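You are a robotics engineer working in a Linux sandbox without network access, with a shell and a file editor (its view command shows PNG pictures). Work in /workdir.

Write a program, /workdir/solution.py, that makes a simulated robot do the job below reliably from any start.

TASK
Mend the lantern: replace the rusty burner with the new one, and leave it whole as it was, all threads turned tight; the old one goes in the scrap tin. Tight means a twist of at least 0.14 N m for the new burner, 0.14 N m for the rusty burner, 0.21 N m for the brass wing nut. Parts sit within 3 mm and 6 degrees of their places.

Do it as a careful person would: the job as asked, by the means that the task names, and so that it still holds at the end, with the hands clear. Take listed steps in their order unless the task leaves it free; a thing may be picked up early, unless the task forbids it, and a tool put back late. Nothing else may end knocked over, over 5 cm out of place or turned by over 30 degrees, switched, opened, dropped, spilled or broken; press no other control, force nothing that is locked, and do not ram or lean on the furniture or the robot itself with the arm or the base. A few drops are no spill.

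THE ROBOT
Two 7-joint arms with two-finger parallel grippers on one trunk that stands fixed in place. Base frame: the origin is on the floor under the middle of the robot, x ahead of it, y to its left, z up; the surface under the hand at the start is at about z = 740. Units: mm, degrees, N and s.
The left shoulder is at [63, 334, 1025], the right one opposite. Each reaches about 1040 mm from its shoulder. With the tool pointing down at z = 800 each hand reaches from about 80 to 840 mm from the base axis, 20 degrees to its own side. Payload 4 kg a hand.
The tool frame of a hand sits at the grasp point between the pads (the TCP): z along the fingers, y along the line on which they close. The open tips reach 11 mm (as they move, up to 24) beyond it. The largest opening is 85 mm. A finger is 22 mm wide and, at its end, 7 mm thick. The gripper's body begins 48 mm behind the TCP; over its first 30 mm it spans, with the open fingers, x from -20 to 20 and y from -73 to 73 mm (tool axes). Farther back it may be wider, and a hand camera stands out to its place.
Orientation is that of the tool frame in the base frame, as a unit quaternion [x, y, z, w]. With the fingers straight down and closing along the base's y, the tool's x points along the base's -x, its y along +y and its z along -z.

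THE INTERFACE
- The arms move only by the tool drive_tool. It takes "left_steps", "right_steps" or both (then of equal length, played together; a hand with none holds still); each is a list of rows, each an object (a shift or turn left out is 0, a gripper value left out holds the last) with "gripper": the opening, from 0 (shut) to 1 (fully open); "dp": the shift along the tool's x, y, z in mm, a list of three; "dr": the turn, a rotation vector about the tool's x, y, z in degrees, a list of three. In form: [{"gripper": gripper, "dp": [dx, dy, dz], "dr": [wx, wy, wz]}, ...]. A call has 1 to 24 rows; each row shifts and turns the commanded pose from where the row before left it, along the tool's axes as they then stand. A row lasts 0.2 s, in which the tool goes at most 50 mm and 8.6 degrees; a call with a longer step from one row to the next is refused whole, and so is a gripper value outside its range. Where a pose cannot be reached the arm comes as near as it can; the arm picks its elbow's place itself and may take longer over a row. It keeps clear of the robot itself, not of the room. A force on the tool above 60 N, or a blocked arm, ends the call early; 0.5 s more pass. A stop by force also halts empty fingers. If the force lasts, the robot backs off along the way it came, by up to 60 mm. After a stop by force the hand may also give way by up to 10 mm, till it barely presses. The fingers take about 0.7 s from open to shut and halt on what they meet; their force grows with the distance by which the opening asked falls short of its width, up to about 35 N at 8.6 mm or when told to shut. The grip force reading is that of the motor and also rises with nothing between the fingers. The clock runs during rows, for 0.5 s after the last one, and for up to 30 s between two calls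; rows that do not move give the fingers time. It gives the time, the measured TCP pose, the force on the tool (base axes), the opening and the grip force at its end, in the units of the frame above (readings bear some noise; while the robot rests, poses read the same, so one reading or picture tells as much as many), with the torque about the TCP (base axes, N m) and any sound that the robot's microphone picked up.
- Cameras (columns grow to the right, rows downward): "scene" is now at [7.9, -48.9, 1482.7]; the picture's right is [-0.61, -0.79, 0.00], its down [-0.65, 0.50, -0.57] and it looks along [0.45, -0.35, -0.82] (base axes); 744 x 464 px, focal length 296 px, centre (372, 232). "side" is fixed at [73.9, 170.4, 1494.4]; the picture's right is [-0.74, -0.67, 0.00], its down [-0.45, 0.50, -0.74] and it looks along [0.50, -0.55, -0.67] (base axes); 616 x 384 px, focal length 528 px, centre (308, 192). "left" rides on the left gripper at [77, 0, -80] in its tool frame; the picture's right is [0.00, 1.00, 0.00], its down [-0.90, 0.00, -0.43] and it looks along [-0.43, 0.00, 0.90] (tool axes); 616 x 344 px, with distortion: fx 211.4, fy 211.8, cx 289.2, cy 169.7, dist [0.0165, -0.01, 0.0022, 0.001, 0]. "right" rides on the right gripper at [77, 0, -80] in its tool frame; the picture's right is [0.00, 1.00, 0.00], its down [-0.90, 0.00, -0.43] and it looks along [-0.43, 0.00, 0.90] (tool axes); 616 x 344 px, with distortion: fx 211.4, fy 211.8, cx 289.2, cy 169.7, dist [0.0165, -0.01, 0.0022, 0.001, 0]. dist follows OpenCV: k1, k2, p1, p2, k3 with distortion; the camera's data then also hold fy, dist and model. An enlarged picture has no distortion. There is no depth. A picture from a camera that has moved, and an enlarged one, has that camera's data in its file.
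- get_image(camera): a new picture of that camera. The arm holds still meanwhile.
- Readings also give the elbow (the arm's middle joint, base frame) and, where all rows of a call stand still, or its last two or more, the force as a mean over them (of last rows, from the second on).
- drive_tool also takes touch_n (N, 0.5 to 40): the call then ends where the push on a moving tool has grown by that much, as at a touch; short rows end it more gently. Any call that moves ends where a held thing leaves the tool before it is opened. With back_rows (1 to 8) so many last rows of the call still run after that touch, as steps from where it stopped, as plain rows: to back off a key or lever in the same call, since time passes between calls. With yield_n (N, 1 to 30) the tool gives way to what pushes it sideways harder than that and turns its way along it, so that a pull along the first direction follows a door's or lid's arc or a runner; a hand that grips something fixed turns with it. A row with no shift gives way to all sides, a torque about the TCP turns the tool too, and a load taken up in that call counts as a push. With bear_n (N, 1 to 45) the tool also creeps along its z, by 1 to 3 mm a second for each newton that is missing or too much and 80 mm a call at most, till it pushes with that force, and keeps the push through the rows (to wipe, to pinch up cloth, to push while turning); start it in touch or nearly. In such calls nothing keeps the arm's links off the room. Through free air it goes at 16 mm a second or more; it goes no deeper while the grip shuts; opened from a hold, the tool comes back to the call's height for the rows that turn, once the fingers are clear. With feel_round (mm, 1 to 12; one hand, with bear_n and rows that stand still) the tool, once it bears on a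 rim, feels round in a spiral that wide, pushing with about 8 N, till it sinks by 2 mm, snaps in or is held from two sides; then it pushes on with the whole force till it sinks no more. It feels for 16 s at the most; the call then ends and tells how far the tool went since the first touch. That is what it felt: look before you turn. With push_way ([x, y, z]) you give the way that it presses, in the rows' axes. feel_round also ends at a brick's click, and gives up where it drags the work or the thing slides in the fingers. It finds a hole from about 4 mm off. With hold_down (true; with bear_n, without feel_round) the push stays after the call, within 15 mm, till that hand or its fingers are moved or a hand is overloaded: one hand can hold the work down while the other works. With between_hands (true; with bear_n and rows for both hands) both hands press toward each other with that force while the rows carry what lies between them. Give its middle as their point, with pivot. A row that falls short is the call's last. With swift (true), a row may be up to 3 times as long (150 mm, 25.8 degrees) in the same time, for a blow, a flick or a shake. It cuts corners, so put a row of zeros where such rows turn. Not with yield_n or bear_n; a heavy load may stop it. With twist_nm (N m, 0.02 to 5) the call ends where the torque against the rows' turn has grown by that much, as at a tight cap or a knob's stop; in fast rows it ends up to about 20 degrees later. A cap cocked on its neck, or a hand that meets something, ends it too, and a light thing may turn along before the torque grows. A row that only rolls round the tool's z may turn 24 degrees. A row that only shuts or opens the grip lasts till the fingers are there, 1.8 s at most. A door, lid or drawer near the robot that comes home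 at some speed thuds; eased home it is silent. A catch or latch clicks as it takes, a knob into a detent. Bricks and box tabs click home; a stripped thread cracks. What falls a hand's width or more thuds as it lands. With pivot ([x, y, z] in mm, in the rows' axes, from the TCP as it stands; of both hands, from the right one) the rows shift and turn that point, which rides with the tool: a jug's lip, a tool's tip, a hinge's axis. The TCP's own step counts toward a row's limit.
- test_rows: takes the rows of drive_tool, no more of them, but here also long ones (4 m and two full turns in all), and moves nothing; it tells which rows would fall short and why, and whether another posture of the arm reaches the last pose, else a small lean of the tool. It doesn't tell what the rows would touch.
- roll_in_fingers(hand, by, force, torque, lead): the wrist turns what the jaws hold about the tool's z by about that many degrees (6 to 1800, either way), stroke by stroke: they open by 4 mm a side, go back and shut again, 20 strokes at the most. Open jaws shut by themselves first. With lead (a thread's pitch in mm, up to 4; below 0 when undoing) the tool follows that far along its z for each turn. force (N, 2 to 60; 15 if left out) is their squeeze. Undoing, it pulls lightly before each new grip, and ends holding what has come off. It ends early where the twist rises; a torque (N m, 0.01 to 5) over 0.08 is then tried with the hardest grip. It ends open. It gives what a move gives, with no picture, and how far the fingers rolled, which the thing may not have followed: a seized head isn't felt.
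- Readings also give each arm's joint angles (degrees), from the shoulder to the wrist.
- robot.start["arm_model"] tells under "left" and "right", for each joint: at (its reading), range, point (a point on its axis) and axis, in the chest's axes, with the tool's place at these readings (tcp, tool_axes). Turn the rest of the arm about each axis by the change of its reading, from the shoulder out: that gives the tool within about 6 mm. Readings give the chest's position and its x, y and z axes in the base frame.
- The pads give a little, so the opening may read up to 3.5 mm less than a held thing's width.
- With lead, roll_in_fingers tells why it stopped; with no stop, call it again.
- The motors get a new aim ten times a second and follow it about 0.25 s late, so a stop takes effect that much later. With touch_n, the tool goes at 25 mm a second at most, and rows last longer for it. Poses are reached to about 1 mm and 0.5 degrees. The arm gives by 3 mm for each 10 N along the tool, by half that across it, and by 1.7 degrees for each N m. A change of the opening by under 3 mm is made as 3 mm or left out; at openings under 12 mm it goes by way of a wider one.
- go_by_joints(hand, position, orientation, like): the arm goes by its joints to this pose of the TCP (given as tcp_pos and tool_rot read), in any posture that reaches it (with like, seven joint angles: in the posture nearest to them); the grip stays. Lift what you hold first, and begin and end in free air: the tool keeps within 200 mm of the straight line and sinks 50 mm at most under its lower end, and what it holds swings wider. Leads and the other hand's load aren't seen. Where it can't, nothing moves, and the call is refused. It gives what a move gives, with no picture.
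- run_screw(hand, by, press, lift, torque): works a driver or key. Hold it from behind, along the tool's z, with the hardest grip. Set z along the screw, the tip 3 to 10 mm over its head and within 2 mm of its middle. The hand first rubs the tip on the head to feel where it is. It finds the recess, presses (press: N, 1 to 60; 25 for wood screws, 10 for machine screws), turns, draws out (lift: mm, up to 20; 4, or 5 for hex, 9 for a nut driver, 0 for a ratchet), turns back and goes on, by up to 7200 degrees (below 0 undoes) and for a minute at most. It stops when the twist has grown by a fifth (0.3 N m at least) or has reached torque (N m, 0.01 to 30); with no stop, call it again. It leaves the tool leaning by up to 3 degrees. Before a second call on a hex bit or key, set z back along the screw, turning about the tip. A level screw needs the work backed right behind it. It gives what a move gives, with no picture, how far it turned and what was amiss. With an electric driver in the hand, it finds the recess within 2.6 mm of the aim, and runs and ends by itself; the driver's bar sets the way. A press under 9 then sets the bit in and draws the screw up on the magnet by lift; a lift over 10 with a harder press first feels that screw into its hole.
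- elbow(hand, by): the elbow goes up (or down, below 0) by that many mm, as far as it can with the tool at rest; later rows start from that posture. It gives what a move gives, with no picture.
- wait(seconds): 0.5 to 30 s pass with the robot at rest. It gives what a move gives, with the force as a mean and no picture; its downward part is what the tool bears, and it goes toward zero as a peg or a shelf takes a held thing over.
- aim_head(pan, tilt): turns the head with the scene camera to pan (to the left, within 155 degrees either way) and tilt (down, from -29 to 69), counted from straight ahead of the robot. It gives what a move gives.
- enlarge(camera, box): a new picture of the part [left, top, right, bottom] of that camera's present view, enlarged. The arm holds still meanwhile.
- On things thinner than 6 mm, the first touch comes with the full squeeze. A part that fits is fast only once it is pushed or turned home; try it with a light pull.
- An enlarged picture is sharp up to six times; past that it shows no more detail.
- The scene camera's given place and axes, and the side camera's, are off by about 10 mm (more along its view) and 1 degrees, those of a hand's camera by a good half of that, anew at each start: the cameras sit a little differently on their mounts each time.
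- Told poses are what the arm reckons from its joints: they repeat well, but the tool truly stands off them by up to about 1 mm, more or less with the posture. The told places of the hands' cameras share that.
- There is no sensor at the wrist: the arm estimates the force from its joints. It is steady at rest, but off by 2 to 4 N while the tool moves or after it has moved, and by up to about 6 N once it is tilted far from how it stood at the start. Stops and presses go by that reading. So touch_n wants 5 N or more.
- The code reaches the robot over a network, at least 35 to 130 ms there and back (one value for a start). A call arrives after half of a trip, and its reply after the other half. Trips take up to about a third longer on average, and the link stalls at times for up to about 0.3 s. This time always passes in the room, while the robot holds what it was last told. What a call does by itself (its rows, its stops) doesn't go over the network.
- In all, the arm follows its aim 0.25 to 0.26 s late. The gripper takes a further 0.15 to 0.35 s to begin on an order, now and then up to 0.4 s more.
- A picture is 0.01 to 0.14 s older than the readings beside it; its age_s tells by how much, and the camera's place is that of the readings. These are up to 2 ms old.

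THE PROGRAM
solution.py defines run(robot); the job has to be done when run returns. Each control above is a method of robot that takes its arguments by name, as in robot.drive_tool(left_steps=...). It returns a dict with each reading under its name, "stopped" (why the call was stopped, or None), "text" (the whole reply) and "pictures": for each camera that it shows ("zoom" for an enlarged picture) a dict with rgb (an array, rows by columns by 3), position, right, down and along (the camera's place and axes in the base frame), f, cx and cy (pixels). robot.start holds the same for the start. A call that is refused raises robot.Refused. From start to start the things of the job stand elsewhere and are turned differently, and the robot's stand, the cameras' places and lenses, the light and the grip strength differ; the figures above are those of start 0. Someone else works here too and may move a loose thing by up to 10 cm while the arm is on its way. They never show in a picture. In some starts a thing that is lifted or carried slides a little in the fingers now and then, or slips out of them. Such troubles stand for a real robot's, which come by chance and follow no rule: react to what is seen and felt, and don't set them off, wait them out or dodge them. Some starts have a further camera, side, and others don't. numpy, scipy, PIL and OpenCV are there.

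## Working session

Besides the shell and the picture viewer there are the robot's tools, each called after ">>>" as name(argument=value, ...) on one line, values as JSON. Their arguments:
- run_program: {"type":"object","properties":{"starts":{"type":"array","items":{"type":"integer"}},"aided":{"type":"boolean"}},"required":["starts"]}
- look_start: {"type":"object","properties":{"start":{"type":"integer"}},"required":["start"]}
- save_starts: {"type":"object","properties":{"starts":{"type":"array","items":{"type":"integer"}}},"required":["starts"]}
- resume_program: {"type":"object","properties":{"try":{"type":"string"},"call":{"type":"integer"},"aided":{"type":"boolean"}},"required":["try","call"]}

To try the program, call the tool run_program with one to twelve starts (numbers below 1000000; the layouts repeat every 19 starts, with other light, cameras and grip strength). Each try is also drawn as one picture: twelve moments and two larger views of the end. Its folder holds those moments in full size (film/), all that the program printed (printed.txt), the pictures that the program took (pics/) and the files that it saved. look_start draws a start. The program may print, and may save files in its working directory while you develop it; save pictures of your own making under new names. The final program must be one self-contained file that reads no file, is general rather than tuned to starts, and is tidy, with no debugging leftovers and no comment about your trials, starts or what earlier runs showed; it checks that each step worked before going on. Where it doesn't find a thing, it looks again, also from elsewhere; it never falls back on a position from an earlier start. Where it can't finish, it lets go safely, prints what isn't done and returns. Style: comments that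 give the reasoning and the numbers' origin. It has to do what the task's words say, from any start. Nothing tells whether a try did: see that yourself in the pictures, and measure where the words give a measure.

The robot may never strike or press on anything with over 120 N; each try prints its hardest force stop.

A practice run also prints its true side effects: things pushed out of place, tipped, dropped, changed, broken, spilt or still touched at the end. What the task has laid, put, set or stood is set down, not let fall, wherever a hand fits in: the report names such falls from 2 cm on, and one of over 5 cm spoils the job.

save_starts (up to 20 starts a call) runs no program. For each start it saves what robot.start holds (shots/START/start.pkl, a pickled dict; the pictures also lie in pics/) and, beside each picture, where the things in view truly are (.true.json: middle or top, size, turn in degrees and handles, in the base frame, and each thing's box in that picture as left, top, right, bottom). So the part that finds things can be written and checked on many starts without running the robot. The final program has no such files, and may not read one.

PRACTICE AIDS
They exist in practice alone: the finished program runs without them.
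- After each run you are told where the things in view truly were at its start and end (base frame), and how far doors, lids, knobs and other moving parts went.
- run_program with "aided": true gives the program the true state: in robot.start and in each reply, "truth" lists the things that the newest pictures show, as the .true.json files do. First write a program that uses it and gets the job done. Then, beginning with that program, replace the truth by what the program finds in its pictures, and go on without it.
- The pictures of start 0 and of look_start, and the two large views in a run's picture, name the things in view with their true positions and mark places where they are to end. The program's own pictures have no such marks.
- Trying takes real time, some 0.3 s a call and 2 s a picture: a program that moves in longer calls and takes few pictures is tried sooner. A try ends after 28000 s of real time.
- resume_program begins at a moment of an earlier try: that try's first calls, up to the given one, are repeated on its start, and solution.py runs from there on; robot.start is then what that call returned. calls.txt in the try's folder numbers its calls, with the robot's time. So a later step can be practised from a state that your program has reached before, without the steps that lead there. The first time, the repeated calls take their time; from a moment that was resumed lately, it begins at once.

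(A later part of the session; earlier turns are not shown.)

```bash
cd /workdir && python dev/mk.py final && wc solution.py && grep -n -i -E "debug|truth|trial|start[0-9]|runs/|open\(|TODO|XXX|pickle|imwrite|print\(" solution.py | head -50
```

```text
 1898 11753 96503 solution.py
294:    def open(self, opening):
1257:        hand.open(part.opening)
1273:        self.right.open(opening)
1387:            hand.open(opening)
1448:            hand.open(opening)
1654:            hand.open(part.opening)
1839:                print(f"Going on, though {cause}.")       # it is out of the lantern, which can still be mended
1894:        print(f"Stopped: {cause}.")
1897:        print(f"Not done: {'; '.join(to_do)}." if to_do else
```

```bash
cd /workdir && cat dev/mk.py && sed -n 1,80p src/0_head.py
```

```text
"""mk.py real|final [try call codefile]"""
import sys,pickle,base64,zlib,glob
mode=sys.argv[1]
R=lambda f:open('/workdir/'+f).read()
s=''.join(open(f).read() for f in sorted(glob.glob('/workdir/src/*.py')))
if len(sys.argv)>2:
    shots=[d for d in pickle.load(open('/workdir/'+sys.argv[2]+'/shots.pkl','rb')) if d['call']<=int(sys.argv[3])]
    d=shots[-1]; st={k:d.get(k) for k in ('at','fitted','load','in_hand','hold','mount','more')}
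    st['more']['eye.clear']=st['more']['eye.clear'].round().astype('int16')
    s+='''

import pickle, base64, zlib
def run(robot):
    st = pickle.loads(zlib.decompress(base64.b64decode(%r)))
    lens = dict(st['more'].pop('eye.lens'), rgb=np.zeros(st['more'].pop('size'), np.uint8))
    robot.start.setdefault('pictures', {})['right'] = lens
    robot.start.setdefault('arm_model', {s: {'point': [0, [60.0, y, 0.0]]} for s, y in (('left', 330.0), ('right', -330.0))})
    self = Job(robot)
    self.at, self.fitted, self.load, self.in_hand, self.hold = st['at'], st['fitted'], st['load'], st['in_hand'], st['hold']
    self.eye.mount = st['mount']
    for k, v in st['more'].items(): setattr(self.eye if k.startswith('eye.') else self, k.split('.')[-1], v)
    self.right.holding = self.right.width * (self.load is not None)
    _count[0] = %d
    hand = self.right
''' % (base64.b64encode(zlib.compress(pickle.dumps(st))).decode(),int(sys.argv[3]))+''.join('    '+l+'\n' for l in open(sys.argv[4]).read().split('\n'))
import os
if mode!='final': s+='\n\nINJECT, SEED, WEIGHT = %s, %s, %s\n'%(os.environ.get('INJ',0),os.environ.get('SEED',0),os.environ.get('W','{}'))+R('dev/log.py')
open('/workdir/solution.py','w').write(s)
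compile(s,'solution.py','exec')
"""Mends the lantern: a new burner for the rusty one, which goes in the scrap tin.

The lantern is a stack: tank, burner (screwed in), globe cup, globe, and a hood whose strap two wing nuts clamp to the
tank's posts. The right hand draws the lantern to where both arms reach it, takes the stack apart onto the bench, swaps
the burners, builds it up again and puts it back. The left hand presses on the tank meanwhile, or the threads would
turn it.

Things are found with the right hand's camera alone: roughly by colour, then to a few tenths of a millimetre by fitting
their outlines to the picture's edges. Each step is checked by a look, by the grip's width, by the height of a touch or
by the twist. After a mishap the part is looked for, stood up if it has toppled, and the step is begun again.

Units are mm, degrees, N and N m; poses are 4 x 4 matrices in the base frame unless said otherwise.
"""
```

```bash
cd /workdir && sed -n 1,520p solution.py
```

```text
"""Mends the lantern: a new burner for the rusty one, which goes in the scrap tin.

The lantern is a stack: tank, burner (screwed in), globe cup, globe, and a hood whose strap two wing nuts clamp to the
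tank's posts. The right hand draws the lantern to where both arms reach it, takes the stack apart onto the bench, swaps
the burners, builds it up again and puts it back. The left hand presses on the tank meanwhile, or the threads would
turn it.

Things are found with the right hand's camera alone: roughly by colour, then to a few tenths of a millimetre by fitting
their outlines to the picture's edges. Each step is checked by a look, by the grip's width, by the height of a touch or
by the twist. After a mishap the part is looked for, stood up if it has toppled, and the step is begun again.

Units are mm, degrees, N and N m; poses are 4 x 4 matrices in the base frame unless said otherwise.
"""
import contextlib
import copy
import functools
import math
from dataclasses import dataclass

import cv2
import numpy as np
from scipy import ndimage
from scipy.spatial.transform import Rotation

BENCH = 740.0                 # height of the bench top, from the robot's description
UP = np.array([0.0, 0.0, 1.0])


class Stuck(Exception):
    """The job can't go on; the message says why."""


class Trouble(Stuck):
    """A step did not work, but may at another try."""


# ---------------------------------------------------------------- poses

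def frame(origin=(0, 0, 0), turn=(0, 0, 0)):
    """A pose from a position and a rotation vector."""
    pose = np.eye(4)
    pose[:3, :3] = Rotation.from_rotvec(turn, degrees=True).as_matrix()
    pose[:3, 3] = origin
    return pose


def upright(xy, heading=0.0, z=BENCH):
    return frame((xy[0], xy[1], z), (0, 0, heading))


def pointing_down(point, bearing, lean=0.0):
    """A tool pose. The camera stands toward `bearing`; `lean` swings the tips toward the camera's side."""
    return frame(point, (0, 0, bearing)) @ frame(turn=(180, 0, 0)) @ frame(turn=(0, lean, 0))


def shifted(pose, dx=0.0, dy=0.0, dz=0.0):
    return frame((dx, dy, dz)) @ pose


def spun(pose, angle):
    """The pose turned about the vertical through its own origin."""
    turned = frame(turn=(0, 0, angle)) @ pose
    turned[:3, 3] = pose[:3, 3]
    return turned


def apply(pose, points):
    return np.asarray(points, float) @ pose[:3, :3].T + pose[:3, 3]


def between(a, b):
    """Pose b in the axes of pose a."""
    return np.linalg.solve(a, b)


def turn_of(pose):
    return Rotation.from_matrix(pose[:3, :3]).as_rotvec(degrees=True)


def azimuth(vector):
    return math.degrees(math.atan2(vector[1], vector[0]))


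def heading_of(pose):
    return azimuth(pose[:3, 0])


def tilt_of(pose):
    return math.degrees(math.acos(np.clip(pose[2, 2], -1, 1)))


def toward(angle):
    return np.array([math.cos(math.radians(angle)), math.sin(math.radians(angle))])


def wrap(angle, period=360.0):
    return (angle + period / 2) % period - period / 2


def facing(pose, heading):
    """The pose, or the same turned by half a turn, whichever is nearer to this heading."""
    return spun(pose, 180 * round((heading - heading_of(pose)) / 180))


def length(vector):
    return float(np.linalg.norm(vector))


def apart(a, b):
    """Level distance between the origins of two poses."""
    return length(a[:2, 3] - b[:2, 3])


def blend(a, b, share, spin=0.0):
    """The pose `share` of the way from a to b; `spin` says which way round the vertical it goes."""
    rest = turn_of(between(a, spun(b, -spin)))
    pose = spun(a @ frame(turn=share * rest), share * spin)
    pose[:3, 3] = a[:3, 3] + share * (b[:3, 3] - a[:3, 3])
    return pose


def line(a, b, step=40.0, spin=0.0, turn=8.2):
    """Poses from a (left out) to b, close enough for one row each (the limits: 50 mm, 8.6 degrees)."""
    angle = abs(spin) + length(turn_of(between(a, spun(b, -spin))))
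    count = max(1, math.ceil(max(length(b[:3, 3] - a[:3, 3]) / step, angle / turn) - 1e-6))
    return [blend(a, b, (i + 1) / count, spin) for i in range(count)]


# ---------------------------------------------------------------- the arms

class Link:
    """The robot, with its newest readings kept."""

    def __init__(self, robot):
        self.robot = robot
        self.last = robot.start

    def call(self, name, **arguments):
        try:
            reply = getattr(self.robot, name)(**arguments)
        except self.robot.Refused as refusal:
            raise Trouble(f"{name} was refused ({refusal})") from refusal
        if "right_tcp_pos" in reply:
            self.last = reply
        return reply


def tip_depth(opening):
    """How far the finger tips reach beyond the TCP: they swing forward as they close."""
    return float(np.interp(opening, [21, 42, 59, 85], [23.7, 22, 19, 11]))


def hand_points(opening):
    """Points on the outside of the gripper, in the tool's axes, for keeping it clear of things."""
    half, tip = opening / 2, tip_depth(opening)
    finger = [(11, half, tip), (11, half + 7, tip), (11, half + 13, tip - 7), (11, half + 13, tip - 22),
              (13, half + 22, tip - 36), (14, half + 31, tip - 50), (14, 0.6 * half + 45, tip - 72),
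              (14, 0.3 * half + 57, -76)]
    points = [(x * sx, y * sy, z) for x, y, z in finger for sx in (-1, 0, 1) for sy in (-1, 1)]
    points += [(x, y, -48) for x in (-20, 0, 20) for y in (-20, 0, 20)]                  # palm
    points += [(x, y, -85) for x in (-54, -42, -30, 48, 64, 82, 99) for y in (-16, 0, 16)]  # box and camera
    points += [(*(r * toward(a)), z) for r, z in ((45, -110), (50, -155), (55, -200), (60, -250), (70, -310))
               for a in range(0, 360, 30)]                                               # wrist
    return np.array(points, float)


class Hand:
    """One arm. Rows count from the pose last commanded, so that pose is kept here as `aim`."""

    WRIST = 309.5             # from the TCP back to the wrist's middle, by the arm model
    REACH = (270.0, 712.0)    # shoulder to wrist: the links are 420 and 314 long, with the elbow not quite straight

    def __init__(self, link, side):
        self.link, self.side = link, side
        self.sense = 1 if side == "right" else -1    # the way the last joint counts, seen from above
        start = link.robot.start
        self.shoulder = np.add(start["chest position"], start["arm_model"][side]["point"][1])
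        self.aim = self.pose
        self.holding = 0.0    # the grip's width while it carries something

    def read(self, name):
        return self.link.last[f"{self.side}_{name}"]

    @property
    def pose(self):
        return frame(self.read("tcp_pos"), Rotation.from_quat(self.read("tool_rot")).as_rotvec(degrees=True))

    @property
    def width(self):
        return self.read("width")

    def outward(self, pose):
        """The direction from the shoulder to the wrist."""
        return azimuth(pose[:3, 3] - self.WRIST * pose[:3, 2] - self.shoulder)

    def wrist_angle(self, pose):
        """The last joint's angle with the elbow up: 0 when the camera stands away from the shoulder."""
        return wrap(heading_of(pose) - self.outward(pose))

    def reaches(self, pose):
        """The last joint ends at 175 degrees, of which the elbow's drift takes up to 25; the one before at 117."""
        arm = pose[:3, 3] - self.WRIST * pose[:3, 2] - self.shoulder
        stretch = length(arm)
        if not self.REACH[0] < stretch < self.REACH[1]:
            return False
        dip = math.acos((stretch ** 2 + 314 ** 2 - 420 ** 2) / (2 * stretch * 314)) - math.asin(arm[2] / stretch)
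        forearm = np.append(math.cos(dip) * toward(azimuth(arm)), -math.sin(dip))
        return abs(self.wrist_angle(pose)) <= 150 and forearm @ pose[:3, 2] > math.cos(math.radians(112))

    def spin_to(self, goal):
        """The turn about the vertical to the goal's bearing that keeps the last joint off its end stop."""
        joint = self.sense * self.read("joint angles")[6]
        now = joint + wrap(self.wrist_angle(self.aim) - joint)
        return self.wrist_angle(goal) - now + wrap(self.outward(goal) - self.outward(self.aim))

    def play(self, steps, opening=None, **options):
        """Runs steps of a row each: a pose, an opening in mm, or None to stand still. Returns why it stopped."""
        for first in range(0, len(steps), 24):
            rows, aims = [], [self.aim]
            for step in steps[first:first + 24]:
                if step is None:
                    rows.append({})
                elif np.isscalar(step):
                    rows.append({"gripper": min(step / 85, 1)})
                else:                                # rounded as the robot rounds them, so that `aim` stays true
                    change = between(aims[-1], step)
                    shift, turn = change[:3, 3].round(1), turn_of(change).round(2)
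                    rows.append({"dp": shift.tolist(), "dr": turn.tolist()})
                    aims.append(aims[-1] @ frame(shift, turn))
            if opening is not None and first == 0:
                rows[0]["gripper"] = min(opening / 85, 1)
            stopped = self.link.call("drive_tool", **{f"{self.side}_steps": rows}, **options)["stopped"]
            self.aim = self.reached(aims) if stopped else aims[-1]
            if "bear_n" in options:
                self.aim = self.pose
            if self.holding and (self.width < 1.5 or "left the tool" in str(stopped)):
                self.holding = 0.0
                raise Trouble("the part slipped out of the fingers")
            if self.holding and abs(self.width - self.holding) > 2.5:
                self.holding = self.width
                raise Trouble("the part has slid a long way in the fingers")
            if stopped:
                return stopped
        return None

    def reached(self, aims):
        """After a stop the commanded pose lies on the planned path, where the tool got to."""
        pose = self.pose

        def miss(aim):
            change = between(aim, pose)
            return math.hypot(length(change[:3, 3]), 2 * length(turn_of(change)))

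        path = [blend(a, b, share) for a, b in zip(aims, aims[1:]) for share in np.linspace(0, 1, 13)]
        best = min(path, key=miss, default=aims[0])
        return best if miss(best) < 3.5 else pose

    def move(self, goal, step=40.0, spin=0.0, **options):
        return self.play(line(self.aim, goal, step, spin), **options)

    def rise(self, height, step=20.0, **options):
        return self.move(shifted(self.aim, dz=height), step, **options)

    def rise_to(self, height):
        if self.aim[2, 3] < height:
            self.rise(height - self.aim[2, 3], 25)

    def arrive(self, goal):
        """Ends a move through free air: makes up for any drift between `aim` and the tool."""
        for _ in range(3):
            change = between(goal, self.pose)
            if length(change[:3, 3]) < 2 and length(turn_of(change)) < 0.8:
                break
            self.aim = self.pose
            self.move(goal, 15)
        if length(between(goal, self.pose)[:3, 3]) > 6:
            raise Trouble(f"the {self.side} hand does not get to its place")
        self.trim()

    def trim(self):
        """In free air: draws `aim` to the tool. Poses scatter by about 1 mm, so less than that counts by half."""
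        off = (self.pose - self.aim)[:2, 3]
        self.aim = shifted(self.aim, *(off if length(off) > 1 else off / 2))

    @staticmethod
    def rolls(start, angle, rise=0.0, turn=23.0):
        """Steps of a roll, anticlockwise from above; a row that only rolls may turn 24 degrees."""
        count = max(1, math.ceil(abs(angle) / turn))
        return [start @ frame((0, 0, -rise * i / count), (0, 0, -angle * i / count)) for i in range(1, count + 1)]

    def roll(self, angle, rise=0.0, turn=23.0, **options):
        return self.play(self.rolls(self.aim, angle, rise, turn), **options)

    def open(self, opening):
        self.holding = 0.0
        self.play([opening])

    def shut(self):
        self.play([0.0])
        return self.width

    def unfold(self, goal):
        """Goes to a pose in the plain posture, elbow up. From some others the first joint runs into its stop."""
        like = [self.sense * self.outward(goal), 20, 0, 80, 0, 80, self.sense * self.wrist_angle(goal)]
        self.link.call("go_by_joints", hand=self.side, position=goal[:3, 3].tolist(), like=like,
                       orientation=Rotation.from_matrix(goal[:3, :3]).as_quat().tolist())
        self.aim = goal
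        self.arrive(goal)

    def lift_elbow(self):
        """Rolling makes the elbow wander sideways and down, toward the other arm or the bench."""
        self.link.call("elbow", hand=self.side, by=200)


# ---------------------------------------------------------------- shapes, as the camera sees them

class Solid:
    """A closed surface from a grid of points that wraps round both ways, kept as faces and as edges."""

    def __init__(self, grid, colour):
        self.grid, self.colour = grid, colour
        below, beside = np.roll(grid, -1, 0), np.roll(grid, -1, 1)
        across = np.roll(below, -1, 1)
        normals = np.cross(across - grid, below - beside)
        normals *= np.sign(np.sum(normals * grid)) / (np.linalg.norm(normals, axis=2, keepdims=True) + 1e-12)
        self.faces = np.stack([grid, beside, across, grid, across, below], 2).reshape(-1, 3, 3)
        self.normals = np.repeat(normals.reshape(-1, 3), 2, 0)
        self.edges = np.stack([grid, beside, grid, below], 2).reshape(-1, 2, 3)
        self.sides = np.stack([normals, np.roll(normals, 1, 0), normals, np.roll(normals, 1, 1)], 2).reshape(-1, 2, 3)
        self.sharp = np.sum(self.sides[:, 0] * self.sides[:, 1], axis=1) < math.cos(math.radians(40))

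    def moved(self, pose):
        solid = copy.copy(self)
        solid.grid, solid.faces, solid.edges = (apply(pose, points) for points in (self.grid, self.faces, self.edges))
        solid.normals, solid.sides = (vectors @ pose[:3, :3].T for vectors in (self.normals, self.sides))
        return solid


def lathe(colour, *profile, sides=32):
    """A turned part from a closed outline of (radius, height) pairs."""
    rings = [[(*(max(r, 0.01) * toward(360 * i / sides)), z) for i in range(sides)] for r, z in profile]
    return Solid(np.array(rings), colour)


def slab(colour, corners, thickness):
    """A plate with these corners, lying on its z = 0."""
    corners = np.array(corners, float)
    middle = corners.mean(axis=0) + 0.001 * (corners - corners.mean(axis=0))
    rings = zip((middle, corners, corners, middle), (0, 0, thickness, thickness))
    return Solid(np.array([np.column_stack([ring, np.full(len(ring), z)]) for ring, z in rings]), colour)


def oblong(half_x, half_y):
    return [(half_x, half_y), (-half_x, half_y), (-half_x, -half_y), (half_x, -half_y)]


def posed(solids, pose):
    return [solid.moved(pose) for solid in solids]


def both_ends(*solids):
    return [solid.moved(frame(turn=(0, 0, turn))) for solid in solids for turn in (0, 180)]


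def burner(metal, wick):
    return [lathe(metal, (0, 0), (17.1, 0), (17.1, 14.1), (10.9, 15.4), (10.9, 25.4), (5, 33.7), (0, 33.7)),
            lathe(wick, (0, 33), (3.5, 33), (3.5, 37), (0, 37), sides=16)]


# The outlines were measured in close pictures of the parts, to about 0.2 mm.
AT_POST = frame((60, 0, 0))
POST = lathe("blue", (0, 28), (5.9, 28), (5.9, 140), (7.5, 140), (7.5, 143.7), (0, 143.7), sides=24)
STUD = lathe("steel", (0, 143), (2.55, 143), (2.55, 157), (1.55, 159), (0, 159), sides=16)
HOLE = lathe("hole", (0, 9.5), (2.95, 9.5), (2.95, 9.7), (0, 9.7), sides=16)
RING = lathe("steel", *((11.7, 0) + 2.05 * toward(a) for a in range(0, 360, 36)), sides=24)
GLOBE = [(23, 0), (23, 10), (28, 29), (28, 46), (20.4, 68), (20.4, 81.9)]
WING = slab("brass", [(7, 2), (14.1, 9), (15.1, 14.3), (13.2, 19.3), (8.6, 18.7), (5.5, 9)], 3.1)
SHAPES = {
    "lantern": [lathe("blue", (0, 0), (72, 0), (72, 5.2), (68.5, 5.2), (68.5, 24.4), (50, 37), (20, 41), (0, 41),
                      sides=64),
                lathe("steel", (0, 41), (9, 41), (9, 52), (0, 52)),
                *both_ends(POST.moved(AT_POST), STUD.moved(AT_POST))],
    "hood": [lathe("blue", (0, 0), (24.5, 0), (24.5, 8), (31.1, 8), (31.1, 9.7), (15.6, 24.9), (15.6, 39.6),
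                   (19.1, 39.6), (0, 46)),
             slab("blue", oblong(72.2, 12.05), 1.6).moved(frame((0, 0, 8))),
             *both_ends(HOLE.moved(AT_POST)), RING.moved(frame((0, 0, 59.2), (90, 0, 0)))],
    "globe": [lathe("glass", *GLOBE, *((r - 0.05, z) for r, z in GLOBE[::-1]))],       # its inner wall doesn't show
    "cup": [lathe("steel", (12, 0), (26.6, 0), (27, 9), (27.4, 12), (24.6, 12), (24.5, 1.8), (12, 1.8))],
    "burner": burner("brass", "steel"),
    "rusty": burner("rust", "dark"),
    "nut": [lathe("brass", (2.7, 0), (7.05, 0), (7.05, 8.7), (2.7, 8.7)),
            *both_ends(WING.moved(frame((0, 1.55, 0), (90, 0, 0))))],
    "tin": [Solid(np.array([[(x, y, z) for x, y in oblong(65 - inset, 50 - inset)]
                            for inset, z in ((0, 0), (0, 35), (3, 35), (3, 4))], float), "red"),
            slab("red", oblong(62, 47), 4)],
}


def fingers(opening):
    """The gripper's own fingers and palm in the tool's axes, a little oversize: they hide things from its camera."""
    half, tip = opening / 2 - 0.5, tip_depth(opening)
    sections = [(0.01, half, half + 0.02, tip), (11.8, half, half + 9, tip), (11.8, half, half + 15, tip - 8),
                (11.8, half, half + 16, tip - 24), (15, half, half + 26, tip - 38),
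                (20, 0.6 * half, half + 36, tip - 52), (20, 0.3 * half, 0.6 * half + 48, tip - 75),
                (0.01, 40, 40.02, tip - 75)]
    finger = Solid(np.array([[(x, inner, z), (x, outer, z), (-x, outer, z), (-x, inner, z)]
                             for x, inner, outer, z in sections]), "dark")
    return [*both_ends(finger), slab("dark", oblong(21, 40), 30).moved(frame((0, 0, -78)))]


# ---------------------------------------------------------------- finding shapes in pictures

# Colours as (log red/green, log blue/green), counted from the bench's wood, which takes out the camera's cast.
TINTS = {"wood": (0, 0), "blue": (-0.45, 0.45), "steel": (-0.19, 0.21), "glass": (-0.17, 0.06),
         "brass": (0.05, -0.45), "rust": (0.2, 0), "red": (0.45, 0.04)}


class View:
    """One picture of a hand's camera, with that hand's pose and opening."""

    def __init__(self, picture, tool, opening):
        self.tool, self.opening = tool, opening
        self.pose = None                  # the camera's: x to the right, y down, z ahead
        self.screens = []                 # solids that hide things
        self.f, self.centre = picture["f"], np.array([picture["cx"], picture["cy"]]) - 0.5
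        rgb = cv2.GaussianBlur(picture["rgb"].astype(np.float32), (0, 0), 1.0)
        self.size = np.array(rgb.shape[1::-1])
        self.tint = np.log((rgb[..., ::2] + 6) / (rgb[..., 1:2] + 6))
        round_about = cv2.GaussianBlur(rgb, (0, 0), 4) + 12
        light = np.linalg.norm(round_about, axis=2, keepdims=True)
        hue = round_about / light
        self.slopes = []
        for axis in (1, 0):               # shadows and wood grain change only the brightness, so that counts less
            slope = np.gradient(rgb, axis=axis)
            self.slopes.append((slope - 0.7 * hue * np.sum(slope * hue, axis=2, keepdims=True)) / light)

    def local(self, points):
        return (points - self.pose[:3, 3]) @ self.pose[:3, :3]

    def project(self, points):
        local = self.local(points)
        return self.centre + self.f * local[..., :2] / np.maximum(local[..., 2:], 1)

    def shows(self, pixels):
        return np.all((pixels >= 4) & (pixels < self.size - 4), axis=-1)

    def coloured(self, colours, wood):
        """The pixels that are nearest to one of these colours."""
        nearest = np.argmin([np.sum((self.tint - wood - tint) ** 2, axis=2) for tint in TINTS.values()], axis=0)
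        return np.isin(nearest, [list(TINTS).index(colour) for colour in colours])

    def unscreened(self, margin, but=()):
        """The pixels at least `margin` clear of the screens, each taken as convex; some colours may be left out."""
        mask = np.zeros(self.size[::-1], np.uint8)
        for solid in self.screens:
            points = solid.grid.reshape(-1, 3)
            points = points[self.local(points)[:, 2] > 10]
            if len(points) and solid.colour not in but:
                cv2.fillConvexPoly(mask, cv2.convexHull(np.int32(self.project(points).round())), 1)
        return cv2.dilate(mask, np.ones((2 * margin + 1,) * 2)) == 0

    def hidden(self, points, solids):
        """Which points lie behind a face: as a mix of its corners they have no share below 0, and over 1 in all."""
        eye = self.pose[:3, 3]
        rays = (points - eye).astype(np.float32)
        rays *= 1 - 0.6 / np.linalg.norm(rays, axis=1, keepdims=True)       # a face does not hide its own edge
        result = np.zeros(len(points), bool)
        for solid in solids:
            if solid.colour not in ("glass", "hole"):
                faces = solid.faces - eye
                faces = faces[(np.sum(faces[:, 0] * solid.normals, axis=1) < 0) & (abs(np.linalg.det(faces)) > 0.1)]
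                shares = rays @ np.linalg.inv(faces).astype(np.float32).transpose(2, 1, 0)
                result |= np.any((shares.min(axis=0) >= 0) & (shares.sum(axis=0) > 1), axis=1)
        return result

    def contour(self, solids, spacing=4.0):
        """Points in sight on the solids' outlines and creases, each with the picture's direction across it."""
        ends = []
        for solid in solids:
            front = np.einsum("ijk,ik->ij", solid.sides, self.pose[:3, 3] - solid.edges[:, 0]) > 0
            ends.append(solid.edges[(front[:, 0] != front[:, 1]) | (solid.sharp & front[:, 0])])
        ends = np.vstack(ends)
        ahead = np.all(self.local(ends)[..., 2] > 15, axis=1)
        ends = ends[ahead & (np.linalg.norm(ends[:, 1] - ends[:, 0], axis=1) > 0.2)]
        runs = np.diff(self.project(ends), axis=1)[:, 0]
        lengths = np.linalg.norm(runs, axis=1) + 1e-9
        marks, total = np.arange(spacing / 2, lengths.sum(), spacing), np.cumsum(lengths)
        which = np.searchsorted(total, marks)
        share = ((total[which] - marks) / lengths[which])[:, None]
        points = ends[which, 0] * share + ends[which, 1] * (1 - share)
        across = runs[which][:, ::-1] * (1, -1) / lengths[which, None]
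        keep = self.shows(self.project(points))
        keep[keep] = ~self.hidden(points[keep], [*solids, *self.screens])
        return points[keep], across[keep]

    def strength(self, pixels, across):
        """How much of an edge, from 0 to 1, runs through each pixel; 0.02 a pixel is about the faintest real one."""
        x, y = (pixels[..., i].astype(np.float32) for i in (0, 1))
        across = across.astype(np.float32)
        slope = sum(cv2.remap(self.slopes[i], x, y, cv2.INTER_LINEAR) * across[..., i, None] for i in (0, 1))
        slope = np.linalg.norm(slope, axis=-1)
        return slope / (slope + 0.02)

    def misses(self, points, across, reach):
        """How far across each contour point the best edge near it lies, in pixels, and its strength."""
        steps = np.arange(-reach - 1, reach + 1.1, 0.5)
        found = self.strength(self.project(points)[:, None] + steps[:, None] * across[:, None], across[:, None])
        before, here, after = found[:, :-2], found[:, 1:-1], found[:, 2:]
        worth = here * (here > before) * (here >= after) * np.exp(-0.5 * (steps[1:-1] / reach) ** 2)
        best = np.arange(len(points)), worth.argmax(axis=1)
        bend = np.minimum(before[best] + after[best] - 2 * here[best], -1e-6)
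        offset = np.clip((before[best] - after[best]) / (4 * bend), -0.25, 0.25)
        return steps[1:-1][best[1]] + offset, here[best] * (worth[best] > 0)

    def rates(self, points, across, axes):
        """Pixels across the contour for each mm along, and each degree about, the three axes of a pose."""
        local = self.local(points)
        depth = local[:, 2:]
        pull = np.hstack([across, -np.sum(across * local[:, :2], axis=1, keepdims=True) / depth]) * self.f / depth
        pull = pull @ self.pose[:3, :3].T
```

```bash
cd /workdir && sed -n 520,1000p solution.py
```

```text
        pull = pull @ self.pose[:3, :3].T
        return np.hstack([pull @ axes[:3, :3], np.radians(np.cross(points - axes[:3, 3], pull) @ axes[:3, :3])])


def agreement(misses, strengths):
    """From 0 to 1: how much of a contour lies on edges. Bare wood gives about 0.1."""
    return float(np.sum(strengths * np.exp(-0.5 * (misses / 1.2) ** 2)) / (len(misses) + 10))


def solve_step(rates, misses, strengths, reach, spread, so_far):
    """The step that best takes up the misses; strays count little, and `spread` holds the total near 0."""
    prior = 4 / np.maximum(spread, 1e-4) ** 2         # neighbours err together, as if each were good to 2 pixels
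    step, weights = np.zeros(len(spread)), strengths ** 2
    for _ in range(5):
        weighted = rates.T * weights
        step = np.linalg.solve(weighted @ rates + np.diag(prior), weighted @ misses - prior * so_far)
        weights = strengths ** 2 / (1 + ((misses - rates @ step) / (0.3 * reach + 0.2)) ** 2) ** 2
    return step


def rough_step(view, solids, pose, spread):
    """Tries a grid of shifts and turns, 3 pixels apart, in the three freest ways. Returns the best and its worth."""
    points, across = view.contour(posed(solids, pose))
    if len(points) < 12:
        return np.zeros(6), 0.0
    points, across = (values[::1 + len(values) // 220] for values in (points, across))
    counts = np.minimum(2.5 * spread * np.percentile(abs(view.rates(points, across, pose)), 92, axis=0) // 3, 12)
    counts[np.argsort(counts)[:3]] = 0
    ways = [np.linspace(-2.5, 2.5, int(2 * count + 1)) * (count > 0) for count in counts]
    grid = np.stack(np.meshgrid(*ways), axis=-1).reshape(-1, 6)
    steps = grid * spread
    turns = Rotation.from_rotvec(steps[:, 3:], degrees=True).as_matrix()
    moved = apply(np.linalg.inv(pose), points) @ turns.transpose(0, 2, 1) + steps[:, None, :3]
    on_edges = view.strength(view.project(apply(pose, moved)), across[None]).mean(axis=1)
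    worth = on_edges - 0.003 * np.sum(grid ** 2, axis=1)        # in doubt, the nearest to the guess
    return steps[worth.argmax()], worth.max()


def align(view, solids, guesses, spread):
    """Fits a pose near one of the guesses, and rates it from 0 to 1.

    `spread` tells how far off a guess may be, along and about its own axes (0: not at all).
    """
    spread = np.array(spread, float)
    starts = [(*rough_step(view, solids, guess, spread), guess) for guess in guesses]
    total, _, guess = max(starts, key=lambda start: start[1])
    for reach in (5, 4, 3, 2, 2):
        pose = guess @ frame(total[:3], total[3:])
        points, across = view.contour(posed(solids, pose))
        if len(points) < 12:
            return guess, 0.0
        misses, strengths = view.misses(points, across, reach)
        total = total + solve_step(view.rates(points, across, pose), misses, strengths, reach, spread, total)
    return guess @ frame(total[:3], total[3:]), agreement(misses, strengths)


# ---------------------------------------------------------------- what is where

@dataclass(frozen=True)
class Thread:
    pitch: float              # mm a turn
    run: float                # degrees from its mouth to tight
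    low: float                # the wrist's strokes lie between these bearings, counted from the posts' line
    high: float
    lift: float               # how far the open fingers rise to swing back
    hold: float               # the left hand presses on the tank this far from its middle meanwhile

    def level(self, engaged):
        """How far over the seat the hand works at so many degrees screwed in.

        On a burner it stays at the mouth's height: any lower, its camera would sweep into the studs.
        """
        return self.pitch / 360 * (self.run - np.clip(engaged, 0, self.run) * (self.lift > 0))


@dataclass(frozen=True)
class Part:
    """Sizes in mm, heights from the part's own foot; measured in pictures and by the grip."""
    label: str
    shape: str
    radius: float
    height: float
    grip: float               # the TCP's height when it is gripped from above
    pads: float               # the height at which the pads then bear
    width: float              # what the shut grip reads
    opening: float
    seat: tuple = (0, 0, 0)   # its foot in the lantern's axes: x along the posts, z from the bench
    hover: float = 0.0        # this far over its seat it hangs free
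    spot: tuple = (0, 0)      # where it is best parked, from the place of work: no part is then carried over another
    thread: Thread = None

    @property
    def round(self):
        return self.shape in ("globe", "cup", "burner", "rusty")


@dataclass(frozen=True)
class Fall:
    """How a shape can lie on the bench when it has toppled, and where it is pinched to stand it up."""
    rests: list               # tilt about its x and roll about its own axis: the sides of its hull it is steady on
    pinch: float              # from its foot
    width: float              # along its x, there


WING_NUT = Thread(0.8, 2200, -30, 150, 23, 42)   # half turns, so that the fingers come down beside the wings again
BURNER = Thread(2.0, 920, -55, 52, 0, 47)        # farther round, the fingers would meet the posts
PARTS = {
    "near nut": Part("near wing nut", "nut", 16, 20, 26.5, 6, 13.4, 23, (-60, 0, 146), 21, (-170, 85), WING_NUT),
    "far nut": Part("far wing nut", "nut", 16, 20, 26.5, 6, 13.4, 23, (60, 0, 146), 21, (-170, -10), WING_NUT),
    "hood": Part("hood", "hood", 31, 74, 49, 39.6, 36.7, 55, (0, 0, 136), 22, (-130, -360)),
    "globe": Part("globe", "globe", 28, 82, 56, 36, 55.9, 68, (0, 0, 61), 26, (-160, -230)),
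    "cup": Part("globe cup", "cup", 27, 13, 24, 7, 53.5, 66, (0, 0, 59), 28, (-170, -120)),
    "rusty": Part("rusty burner", "rusty", 17, 38, 28, 10, 33.8, 42, (0, 0, 43), 16, (-80, -150), BURNER),
    "new": Part("new burner", "burner", 17, 38, 28, 10, 33.8, 42, (0, 0, 43), 16, (-80, -150), BURNER),
    "lantern": Part("lantern", "lantern", 72, 210, 187, 175.6, 36.7, 62),
    "tin": Part("scrap tin", "tin", 82, 35, 90, 0, 40, 60),                       # only looked at, from this height
}
NUTS = ("near nut", "far nut")
FALLS = {
    "nut": Fall([(180, 0), (117, 0), (90, 20), (90, -20)], 14.3, 29),
    "burner": Fall([(121, 0), (90, 0)], 7, 34),
    "rusty": Fall([(121, 0), (90, 0)], 7, 34),
    "hood": Fall([(110, 8), (110, -8)], 39.6, 37),
    "globe": Fall([(90, 0)], 36, 56),
    "cup": Fall([(180, 0), (93, 0)], 6, 54),
}
STANDING = (0, 0)
TIN_FLOOR = 4.0
SLIDE = 12.0                  # how far a part can slide down between the pads with the grip reading the same


def outline(name):
    """A thing as upright cylinders: x, y, radius and top, in its own axes."""
    if name == "lantern":
        return [(0, 0, 72, 30), (0, 0, 55, 40), (60, 0, 8, 159), (-60, 0, 8, 159)]
    if name == "hood":
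        return [(0, 0, 31, 26), (0, 0, 19, 41), (0, 0, 15, 74)] + [(x, 0, 16, 10) for x in (-60, -40, 40, 60)]
    if name == "tin":                     # its walls, taken as thick outward, so that no grip goes round one
        return [(x, y, 8, 35) for x in range(-70, 71, 10) for y in range(-55, 56, 10) if abs(x) == 70 or abs(y) == 55]
    return [(0, 0, PARTS[name].radius, PARTS[name].height)]


def placed(cylinders, pose):
    cylinders = np.array(cylinders, float)
    tops = apply(pose, cylinders[:, [0, 1, 3]])
    return np.column_stack([tops[:, :2], cylinders[:, 2], tops[:, 2]])


def corners(name):
    """Points all over a thing, in its own axes."""
    return np.unique(np.vstack([solid.grid.reshape(-1, 3) for solid in SHAPES[PARTS[name].shape]]).round(1), axis=0)


def lying(name, tilt, roll):
    """A thing's pose over the middle of the patch of bench that it covers."""
    turn = frame(turn=(tilt, 0, 0)) @ frame(turn=(0, 0, roll))
    points = apply(turn, corners(name))
    low, high = points.min(axis=0), points.max(axis=0)
    return shifted(turn, *-(low + high)[:2] / 2, -low[2])


def gaps(points, cylinders):
    """Level and upright gaps between each point and each cylinder."""
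    level = np.hypot(points[:, None, 0] - cylinders[:, 0], points[:, None, 1] - cylinders[:, 1]) - cylinders[:, 2]
    return level, points[:, None, 2] - cylinders[:, 3]


class Scene:
    """The two hands, and where each thing is believed to be: on the bench, on the lantern or in the right hand."""

    def __init__(self, robot):
        link = Link(robot)
        self.left, self.right = Hand(link, "left"), Hand(link, "right")
        self.at = {}                      # poses on the bench
        self.fitted = {name: frame(PARTS[name].seat) for name in (*NUTS, "hood", "globe", "cup", "rusty")}
        self.load, self.in_hand = None, None          # the part in the right hand, and its pose in the tool's axes
        self.hold = None                  # the left hand's pose while it holds the lantern down

    @property
    def posts(self):
        return heading_of(self.at["lantern"])

    @property
    def sag(self):
        """How far the load may hang below where it is believed to be. A narrower grip has caught it again higher up."""
        part = PARTS[self.load]
        return SLIDE + (part.height - part.pads) * (part.width - self.right.width > 2.5)

    def pose_of(self, name):
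        if name == self.load:
            return self.right.pose @ self.in_hand
        return self.pose_of("lantern") @ self.fitted[name] if name in self.fitted else self.at[name]

    def seat_of(self, name):
        return self.at["lantern"] @ frame(PARTS[name].seat)

    def in_tin(self, points, margin=0.0):
        if "tin" not in self.at:
            return np.zeros(points.shape[:-1], bool)
        local = apply(np.linalg.inv(self.at["tin"]), points)
        return np.all(abs(local[..., :2]) < np.add((62, 47), margin), axis=-1)

    def floors(self, points):
        """How far over these points of the bench a fallen part may rest: in the tin, on the tank, on the strap."""
        low = TIN_FLOOR * self.in_tin(points)
        if "lantern" not in self.at:
            return [low]
        radius = np.linalg.norm(points - self.at["lantern"][:3, 3], axis=-1)
        low = low + np.interp(radius, [20, 50, 68, 72], [41, 37, 24, 0])
        return [low, np.where(radius < 80, 146, low)] if "globe" in self.fitted else [low]

    def forget(self, name):
        self.at.pop(name, None)
        self.fitted.pop(name, None)

    def members(self, name):
        """What counts as the thing in a picture. Hood and nuts hide the lantern's posts and stand in for them."""
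        return [name] + [other for other in ("hood", *NUTS) if name == "lantern" and other in self.fitted]

    def shape_of(self, name):
        return SHAPES[PARTS[name].shape] + [solid for other in self.members(name)[1:]
                                            for solid in posed(SHAPES[PARTS[other].shape], self.fitted[other])]

    def solids(self, but):
        """All that may hide the thing named from the right hand's camera, except that hand itself."""
        names = {*self.at, self.load} - {None}
        names = (names | set(self.fitted) if "lantern" in names else names) - set(self.members(but))
        forearm = lathe("dark", (0, -450), (70, -450), (70, -75), (0, -75), sides=12)
        return posed([*fingers(self.left.width), forearm], self.left.pose) \
            + [solid for name in sorted(names) for solid in posed(SHAPES[PARTS[name].shape], self.pose_of(name))]

    def leeway(self, points, but=None):
        """How near these points come to any known thing."""
        return np.min(np.maximum(*gaps(points, self.obstacles(but))), initial=99)

    def obstacles(self, but=None):
        names = [name for name in self.at if name != but]
        if "lantern" in names:
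            names += [name for name in self.fitted if name != but]
        found = [placed(outline(name), self.pose_of(name)) for name in names]
        if self.hold is not None:         # the upper side of the leaning left hand, from its tips to its wrist
            found.append(placed([(-11, 0, 12, 14), (-14, 0, 22, -12), (-16, 0, 35, -36), (-54, 0, 45, -85),
                                 (-54, 0, 55, -125), (-55, 0, 55, -200), (-70, 0, 70, -300)], self.hold))
        return np.vstack(found) if found else np.zeros((0, 4))


# ---------------------------------------------------------------- the eye

# The patch that each shape makes on the bench: its colours, radius and height.
PATCHES = {"lantern": (["blue"], 62, 30), "hood": (["blue"], 27, 15), "tin": (["red"], 48, 20),
           "globe": (["glass", "steel"], 24, 35), "cup": (["glass", "steel"], 24, 6),
           "burner": (["brass"], 15, 15), "rusty": (["rust"], 15, 15), "nut": (["brass"], 8, 9)}
# An outline in its true place rates 0.45 or more and 0.3 at most beside it, so 0.35 tells which; but for these.
LEAST = {"globe": 0.29, "cup": 0.31, "lantern": 0.42}
CELL = 3.0                    # the map of the bench covers all that the right arm can reach
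MAP = np.stack(np.meshgrid(np.arange(100, 1000, CELL), np.arange(-900, 400, CELL), BENCH, indexing="ij"), -1)[:, :, 0]


def camera_pose(picture):
    axes = Rotation.from_matrix(np.column_stack([picture[key] for key in ("right", "down", "along")]))
    return frame(picture["position"], axes.as_rotvec(degrees=True))


def disc(radius):
    return cv2.getStructuringElement(cv2.MORPH_ELLIPSE, (2 * round(radius / CELL) + 1,) * 2)


def within(values, radius):
    """For each cell of the map, the sum of the values within a radius."""
    return cv2.filter2D(values.astype(np.float32), -1, disc(radius).astype(np.float32))


def clearance(cells):
    """For each cell of the map, how far it is to the nearest one that isn't among these."""
    return CELL * ndimage.distance_transform_edt(np.pad(cells, 1))[1:-1, 1:-1]


def mapped(view, mask, height=0.0):
    """A picture's mask on the map: what each cell shows at that height."""
    cells = MAP + np.multiply.outer(height, UP)
    pixels = view.project(cells)
    columns, rows = np.int32(pixels.round().clip(0, view.size - 1)).transpose(2, 0, 1)
    return mask[rows, columns] & view.shows(pixels) & (view.local(cells)[..., 2] > 30)


def all_ways(name, pose, span=90):
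    """The pose at headings up to `span` either way; lantern, hood, nuts and tin repeat by half turns."""
    turns = [0] if PARTS[name].round else range(-span, span + 1, 6 if name in NUTS else 15)
    return [spun(pose, turn) for turn in turns]


class Eye:
    """The right hand's camera. It sees a held part and its seat from one place, so its errors cancel."""

    def __init__(self, scene):
        self.scene, self.hand = scene, scene.right
        self.lens = self.hand.link.robot.start["pictures"]["right"]
        self.told = between(self.hand.pose, camera_pose(self.lens))
        self.mount = self.told            # the camera's pose in the tool's axes
        self.wood = np.zeros(2)           # the bench's tint
        self.bare = self.clear = None     # maps: where bare bench shows, and how far round each cell

    def look(self, solids=(), margin=6.0):
        """An enlarged picture of the place of these solids, or of all that is in sight."""
        size = np.array(self.lens["rgb"].shape[1::-1])
        low, high = np.zeros(2), size
        if solids:
            points = np.vstack([solid.grid.reshape(-1, 3) for solid in solids])
            local = apply(np.linalg.inv(self.hand.pose @ self.mount), points)
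            depth = np.maximum(local[:, 2:], 20)
            pixels = self.lens["f"] * local[:, :2] / depth + (self.lens["cx"], self.lens["cy"])
            slack = 5 + self.lens["f"] * margin / depth
            low = np.clip((pixels - slack).min(axis=0), 0, size - 20)
            high = np.clip((pixels + slack).max(axis=0), 20, size)
        box = [int(edge) for edge in (*low, *high)]
        picture = self.hand.link.call("enlarge", camera="right", box=box)["pictures"]["zoom"]
        tool = camera_pose(picture) @ np.linalg.inv(self.told)      # the camera's axes are told more finely than the
        tool[:3, 3] = self.hand.pose[:3, 3]                         # tool's, but the moves go by the tool's position
        return View(picture, tool, self.hand.width)

    def ready(self, views, name):
        """Brings pictures up to date with the camera's mount and with the known things that may hide the one named."""
        screens = self.scene.solids(but=name)
        for view in views:
            view.pose, view.screens = view.tool @ self.mount, screens + posed(fingers(view.opening), view.tool)
        return views

    # ------------------------------------------------------------ the bench as a whole

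    def map_bench(self, views):
        """Bare bench is what shows as wood in any picture. A cell that none shows is like the nearest shown one."""
        self.ready(views, None)
        middle = MAP[(abs(MAP[..., 0] - 520) < 200) & (abs(MAP[..., 1] + 250) < 400)]
        tints = [view.tint[tuple(np.int32(pixels[view.shows(pixels)]).T[::-1])]
                 for view in views for pixels in [view.project(middle)]]
        self.wood = np.median(np.vstack(tints), axis=0)
        bare = np.any([mapped(view, np.linalg.norm(view.tint - self.wood, axis=2) < 0.085) for view in views], axis=0)
        shown = bare | np.any([mapped(view, view.unscreened(8)) for view in views], axis=0)
        bare = bare[tuple(ndimage.distance_transform_edt(~shown, return_distances=False, return_indices=True))]
        self.bare = cv2.morphologyEx(np.uint8(bare), cv2.MORPH_CLOSE, disc(9))      # shuts the joints between planks
        broad = CELL * ndimage.distance_transform_edt(clearance(self.bare) < 90) <= 90      # drops wood-coloured floor
        self.clear = clearance(broad)

    def room(self, points):
        """How far the bench is bare round each point, the job's own things aside."""
        cells = np.clip(np.round((points[..., :2] - MAP[0, 0, :2]) / CELL), 0, np.array(MAP.shape[:2]) - 1)
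        return self.clear[tuple(cells.astype(int).T)]

    def lone(self, pose):
        """Whether a place is on free bench, or is at least a small island in it: not among other people's things."""
        ring = pose[:2, 3] + 55 * np.array([toward(angle) for angle in range(0, 360, 30)])
        return self.room(pose[:2, 3]) > 15 or self.room(ring).min() > 0

    def shun(self, point):
        """Marks a place where something unseen was in the way."""
        self.clear = np.minimum(self.clear, np.linalg.norm(MAP[..., :2] - point, axis=2))

    def likeness(self, views, shape, floor):
        """A map of how much the pictures show of the shape's colour and size on this floor, with bench round it."""
        colours, radius, height = PATCHES[shape]
        seen = hits = 0
        for view in views:                # a part can also lie on the blue lantern or in the red tin
            hit = view.coloured(colours, self.wood) & view.unscreened(2, but={"blue", "red"} - set(colours))
            seen = seen + mapped(view, hit | view.unscreened(2), floor + height)
            hits = hits + mapped(view, hit, floor + height)

        def ring(values, inner, outer):
            return within(values, outer) - within(values, inner)

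        worth = within(hits, radius) / (within(seen, radius) + 0.3 * disc(radius).sum())
        worth -= ring(hits, 1.5 * radius, 2.5 * radius) / (ring(seen, 1.5 * radius, 2.5 * radius) + 1)
        bare, whole = (ring(cells, radius + 15, radius + 45) for cells in (self.bare, np.ones_like(self.bare)))
        return worth * (2 * bare > whole)

    def candidates(self, views, name):
        """Rough poses at which a thing may stand, the likeliest first. From afar only large things show an outline."""
        shape, floors = PARTS[name].shape, self.scene.floors(MAP)
        worth = np.array([self.likeness(self.ready(views, name), shape, floor) for floor in floors])
        if shape == "rusty":              # the tin's own rust would pass for it
            worth[:, self.scene.in_tin(MAP, 15)] = 0
        for _ in range(3):
            best = np.unravel_index(worth.argmax(), worth.shape)
            if worth[best] < 0.2:
                return
            place = MAP[best[1:]]
            worth[:, np.linalg.norm(MAP - place, axis=2) < 2 * PATCHES[shape][1] + 20] = 0
            pose = upright(place, z=BENCH + floors[best[0]][best[1:]])
            if name in ("lantern", "tin"):
                fits = [align(view, self.scene.shape_of(name), all_ways(name, upright(place)), (12, 12, 0, 0, 0, 3))
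                        for view in views if view.shows(view.project(place))]
                pose = max(fits, key=lambda fit: fit[1], default=[pose])[0]
            yield pose

    def calibrate(self, views):
        """Fits the lantern's pose and the camera's mount together. Tells whether all pictures then agree.

        The mount is told only to about 5 mm and half a degree. Its error turns with the wrist and the lantern
        doesn't, which tells the two apart.
        """
        solids, lantern = self.scene.shape_of("lantern"), self.scene.at["lantern"]
        for leeway in (12, 7):            # each picture alone sees the lantern shifted by the mount's error
            fits = [between(lantern, align(view, solids, [lantern], (leeway, leeway, 0, 0, 0, 2))[0])
                    for view in self.ready(views, "lantern")]
            shifts = [lantern[:3, :3] @ fit[:3, 3] @ view.pose[:3, :3] for fit, view in zip(fits, views)]
            lantern = lantern @ frame(*np.mean([(fit[:3, 3], turn_of(fit)) for fit in fits], axis=0))
            self.mount = self.mount @ frame(-np.mean(shifts, axis=0))
        spread, total = np.array([50, 50, 0, 0, 0, 20, 4, 4, 4, 0.3, 0.3, 0.3]), np.zeros(12)
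        total[6:9] = between(self.told, self.mount)[:3, 3]
        for reach in (10, 8, 8, 6, 6, 4, 4, 3, 3, 2, 2, 2):
            rates, found = [], []
            for view in self.ready(views, "lantern"):
                points, across = view.contour(posed(solids, lantern))
                if len(points) < 12:
                    return False
                rates.append(np.hstack([view.rates(points, across, lantern), -view.rates(points, across, view.pose)]))
                found.append(view.misses(points, across, reach))
            step = solve_step(np.vstack(rates), *np.hstack(found), reach, spread, total)
            total += step
            lantern, self.mount = lantern @ frame(step[:3], step[3:6]), self.mount @ frame(step[6:9], step[9:])
        self.scene.at["lantern"] = lantern
        if min(agreement(*pair) for pair in found) < 0.4:
            self.mount = self.told
            return False
        return True

    # ------------------------------------------------------------ one thing from close by

    def fit(self, name, solids, guesses, spread, view=None, least=None):
        """The pose of the solids near one of the guesses, or None if they aren't there."""
        margin = 4 + 2.5 * spread[0] + 3 * (len(guesses) > 1)
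        view = view or self.look(posed(solids, guesses[len(guesses) // 2]), margin)
        pose, rating = align(*self.ready([view], name), solids, guesses, spread)
        return pose if rating > (least or LEAST.get(name, 0.35)) else None

    def on_bench(self, name, rough=False):
        """Measures a thing that stands on the bench. Tells whether it is there."""
        pose, part = self.scene.at[name], PARTS[name]
        guesses = all_ways(name, pose, 90 if rough or name in NUTS else 15)
        leeway = 6 if rough else 3
        pose = self.fit(name, self.scene.shape_of(name), guesses, (leeway, leeway, 0, 0, 0, 0 if part.round else 3))
        if pose is not None:
            self.scene.at[name] = pose
        return pose is not None

    def at_rest(self, name, *places):
        """The place and the rest of a thing that stands or lies near one of these places, in a list, if it does."""
        part, shape = PARTS[name], self.scene.shape_of(name)
        rests = FALLS[part.shape].rests if part.shape in FALLS else []
        margin = 20 + part.height / 3 * bool(rests)
        view = self.look([solid for place in places for solid in posed(shape, place)], margin)
        guesses = [guess for place in places for guess in all_ways(name, place)]
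        pose, rating = align(*self.ready([view], name), shape, guesses, (6, 6, 0, 0, 0, 0 if part.round else 3))
        fits = [(rating + 0.03, pose, STANDING)]        # in doubt it stands
        for rest in rests:
            guesses = [spun(place, turn) for place in places for turn in range(0, 360, 10)]
            pose, rating = align(view, posed(shape, lying(name, *rest)), guesses, (6, 6, 0, 0, 0, 3))
            fits.append((rating, pose, rest))
        rating, pose, rest = max(fits, key=lambda fit: fit[0])
        return [(pose, rest)] if rating > LEAST.get(name, 0.35) + 0.03 else []

    def on_lantern(self, name):
        """Measures a part that sits on the lantern. Tells whether it is there."""
        scene, part = self.scene, PARTS[name]
        seat = scene.seat_of(name)
        spread = (1.2, 1.2, 2.5 if part.thread else 0, 0, 0, 0 if part.round else 3)
        pose = self.fit(name, SHAPES[part.shape], all_ways(name, seat) if part.shape == "nut" else [seat], spread)
        if pose is not None:
            scene.fitted[name] = between(scene.at["lantern"], pose)
        return pose is not None

    def seat(self, name):
        """Where a held part has to go, measured from where the hand is: the arm's error differs with its posture."""
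        scene = self.scene
        lantern = self.fit("lantern", scene.shape_of("lantern"), [scene.at["lantern"]], (1, 1, 0, 0, 0, 0.2))
        if lantern is not None:
            scene.at["lantern"] = lantern
        seat = scene.seat_of(name)
        if name == "globe":               # the cup has 1 mm of play, and the hood wants the globe in the middle
            seat[:2, 3] = (seat[:2, 3] + scene.pose_of("cup")[:2, 3]) / 2
        elif name in NUTS:
            stud = posed([STUD], frame((0, 0, -PARTS[name].seat[2])))
```

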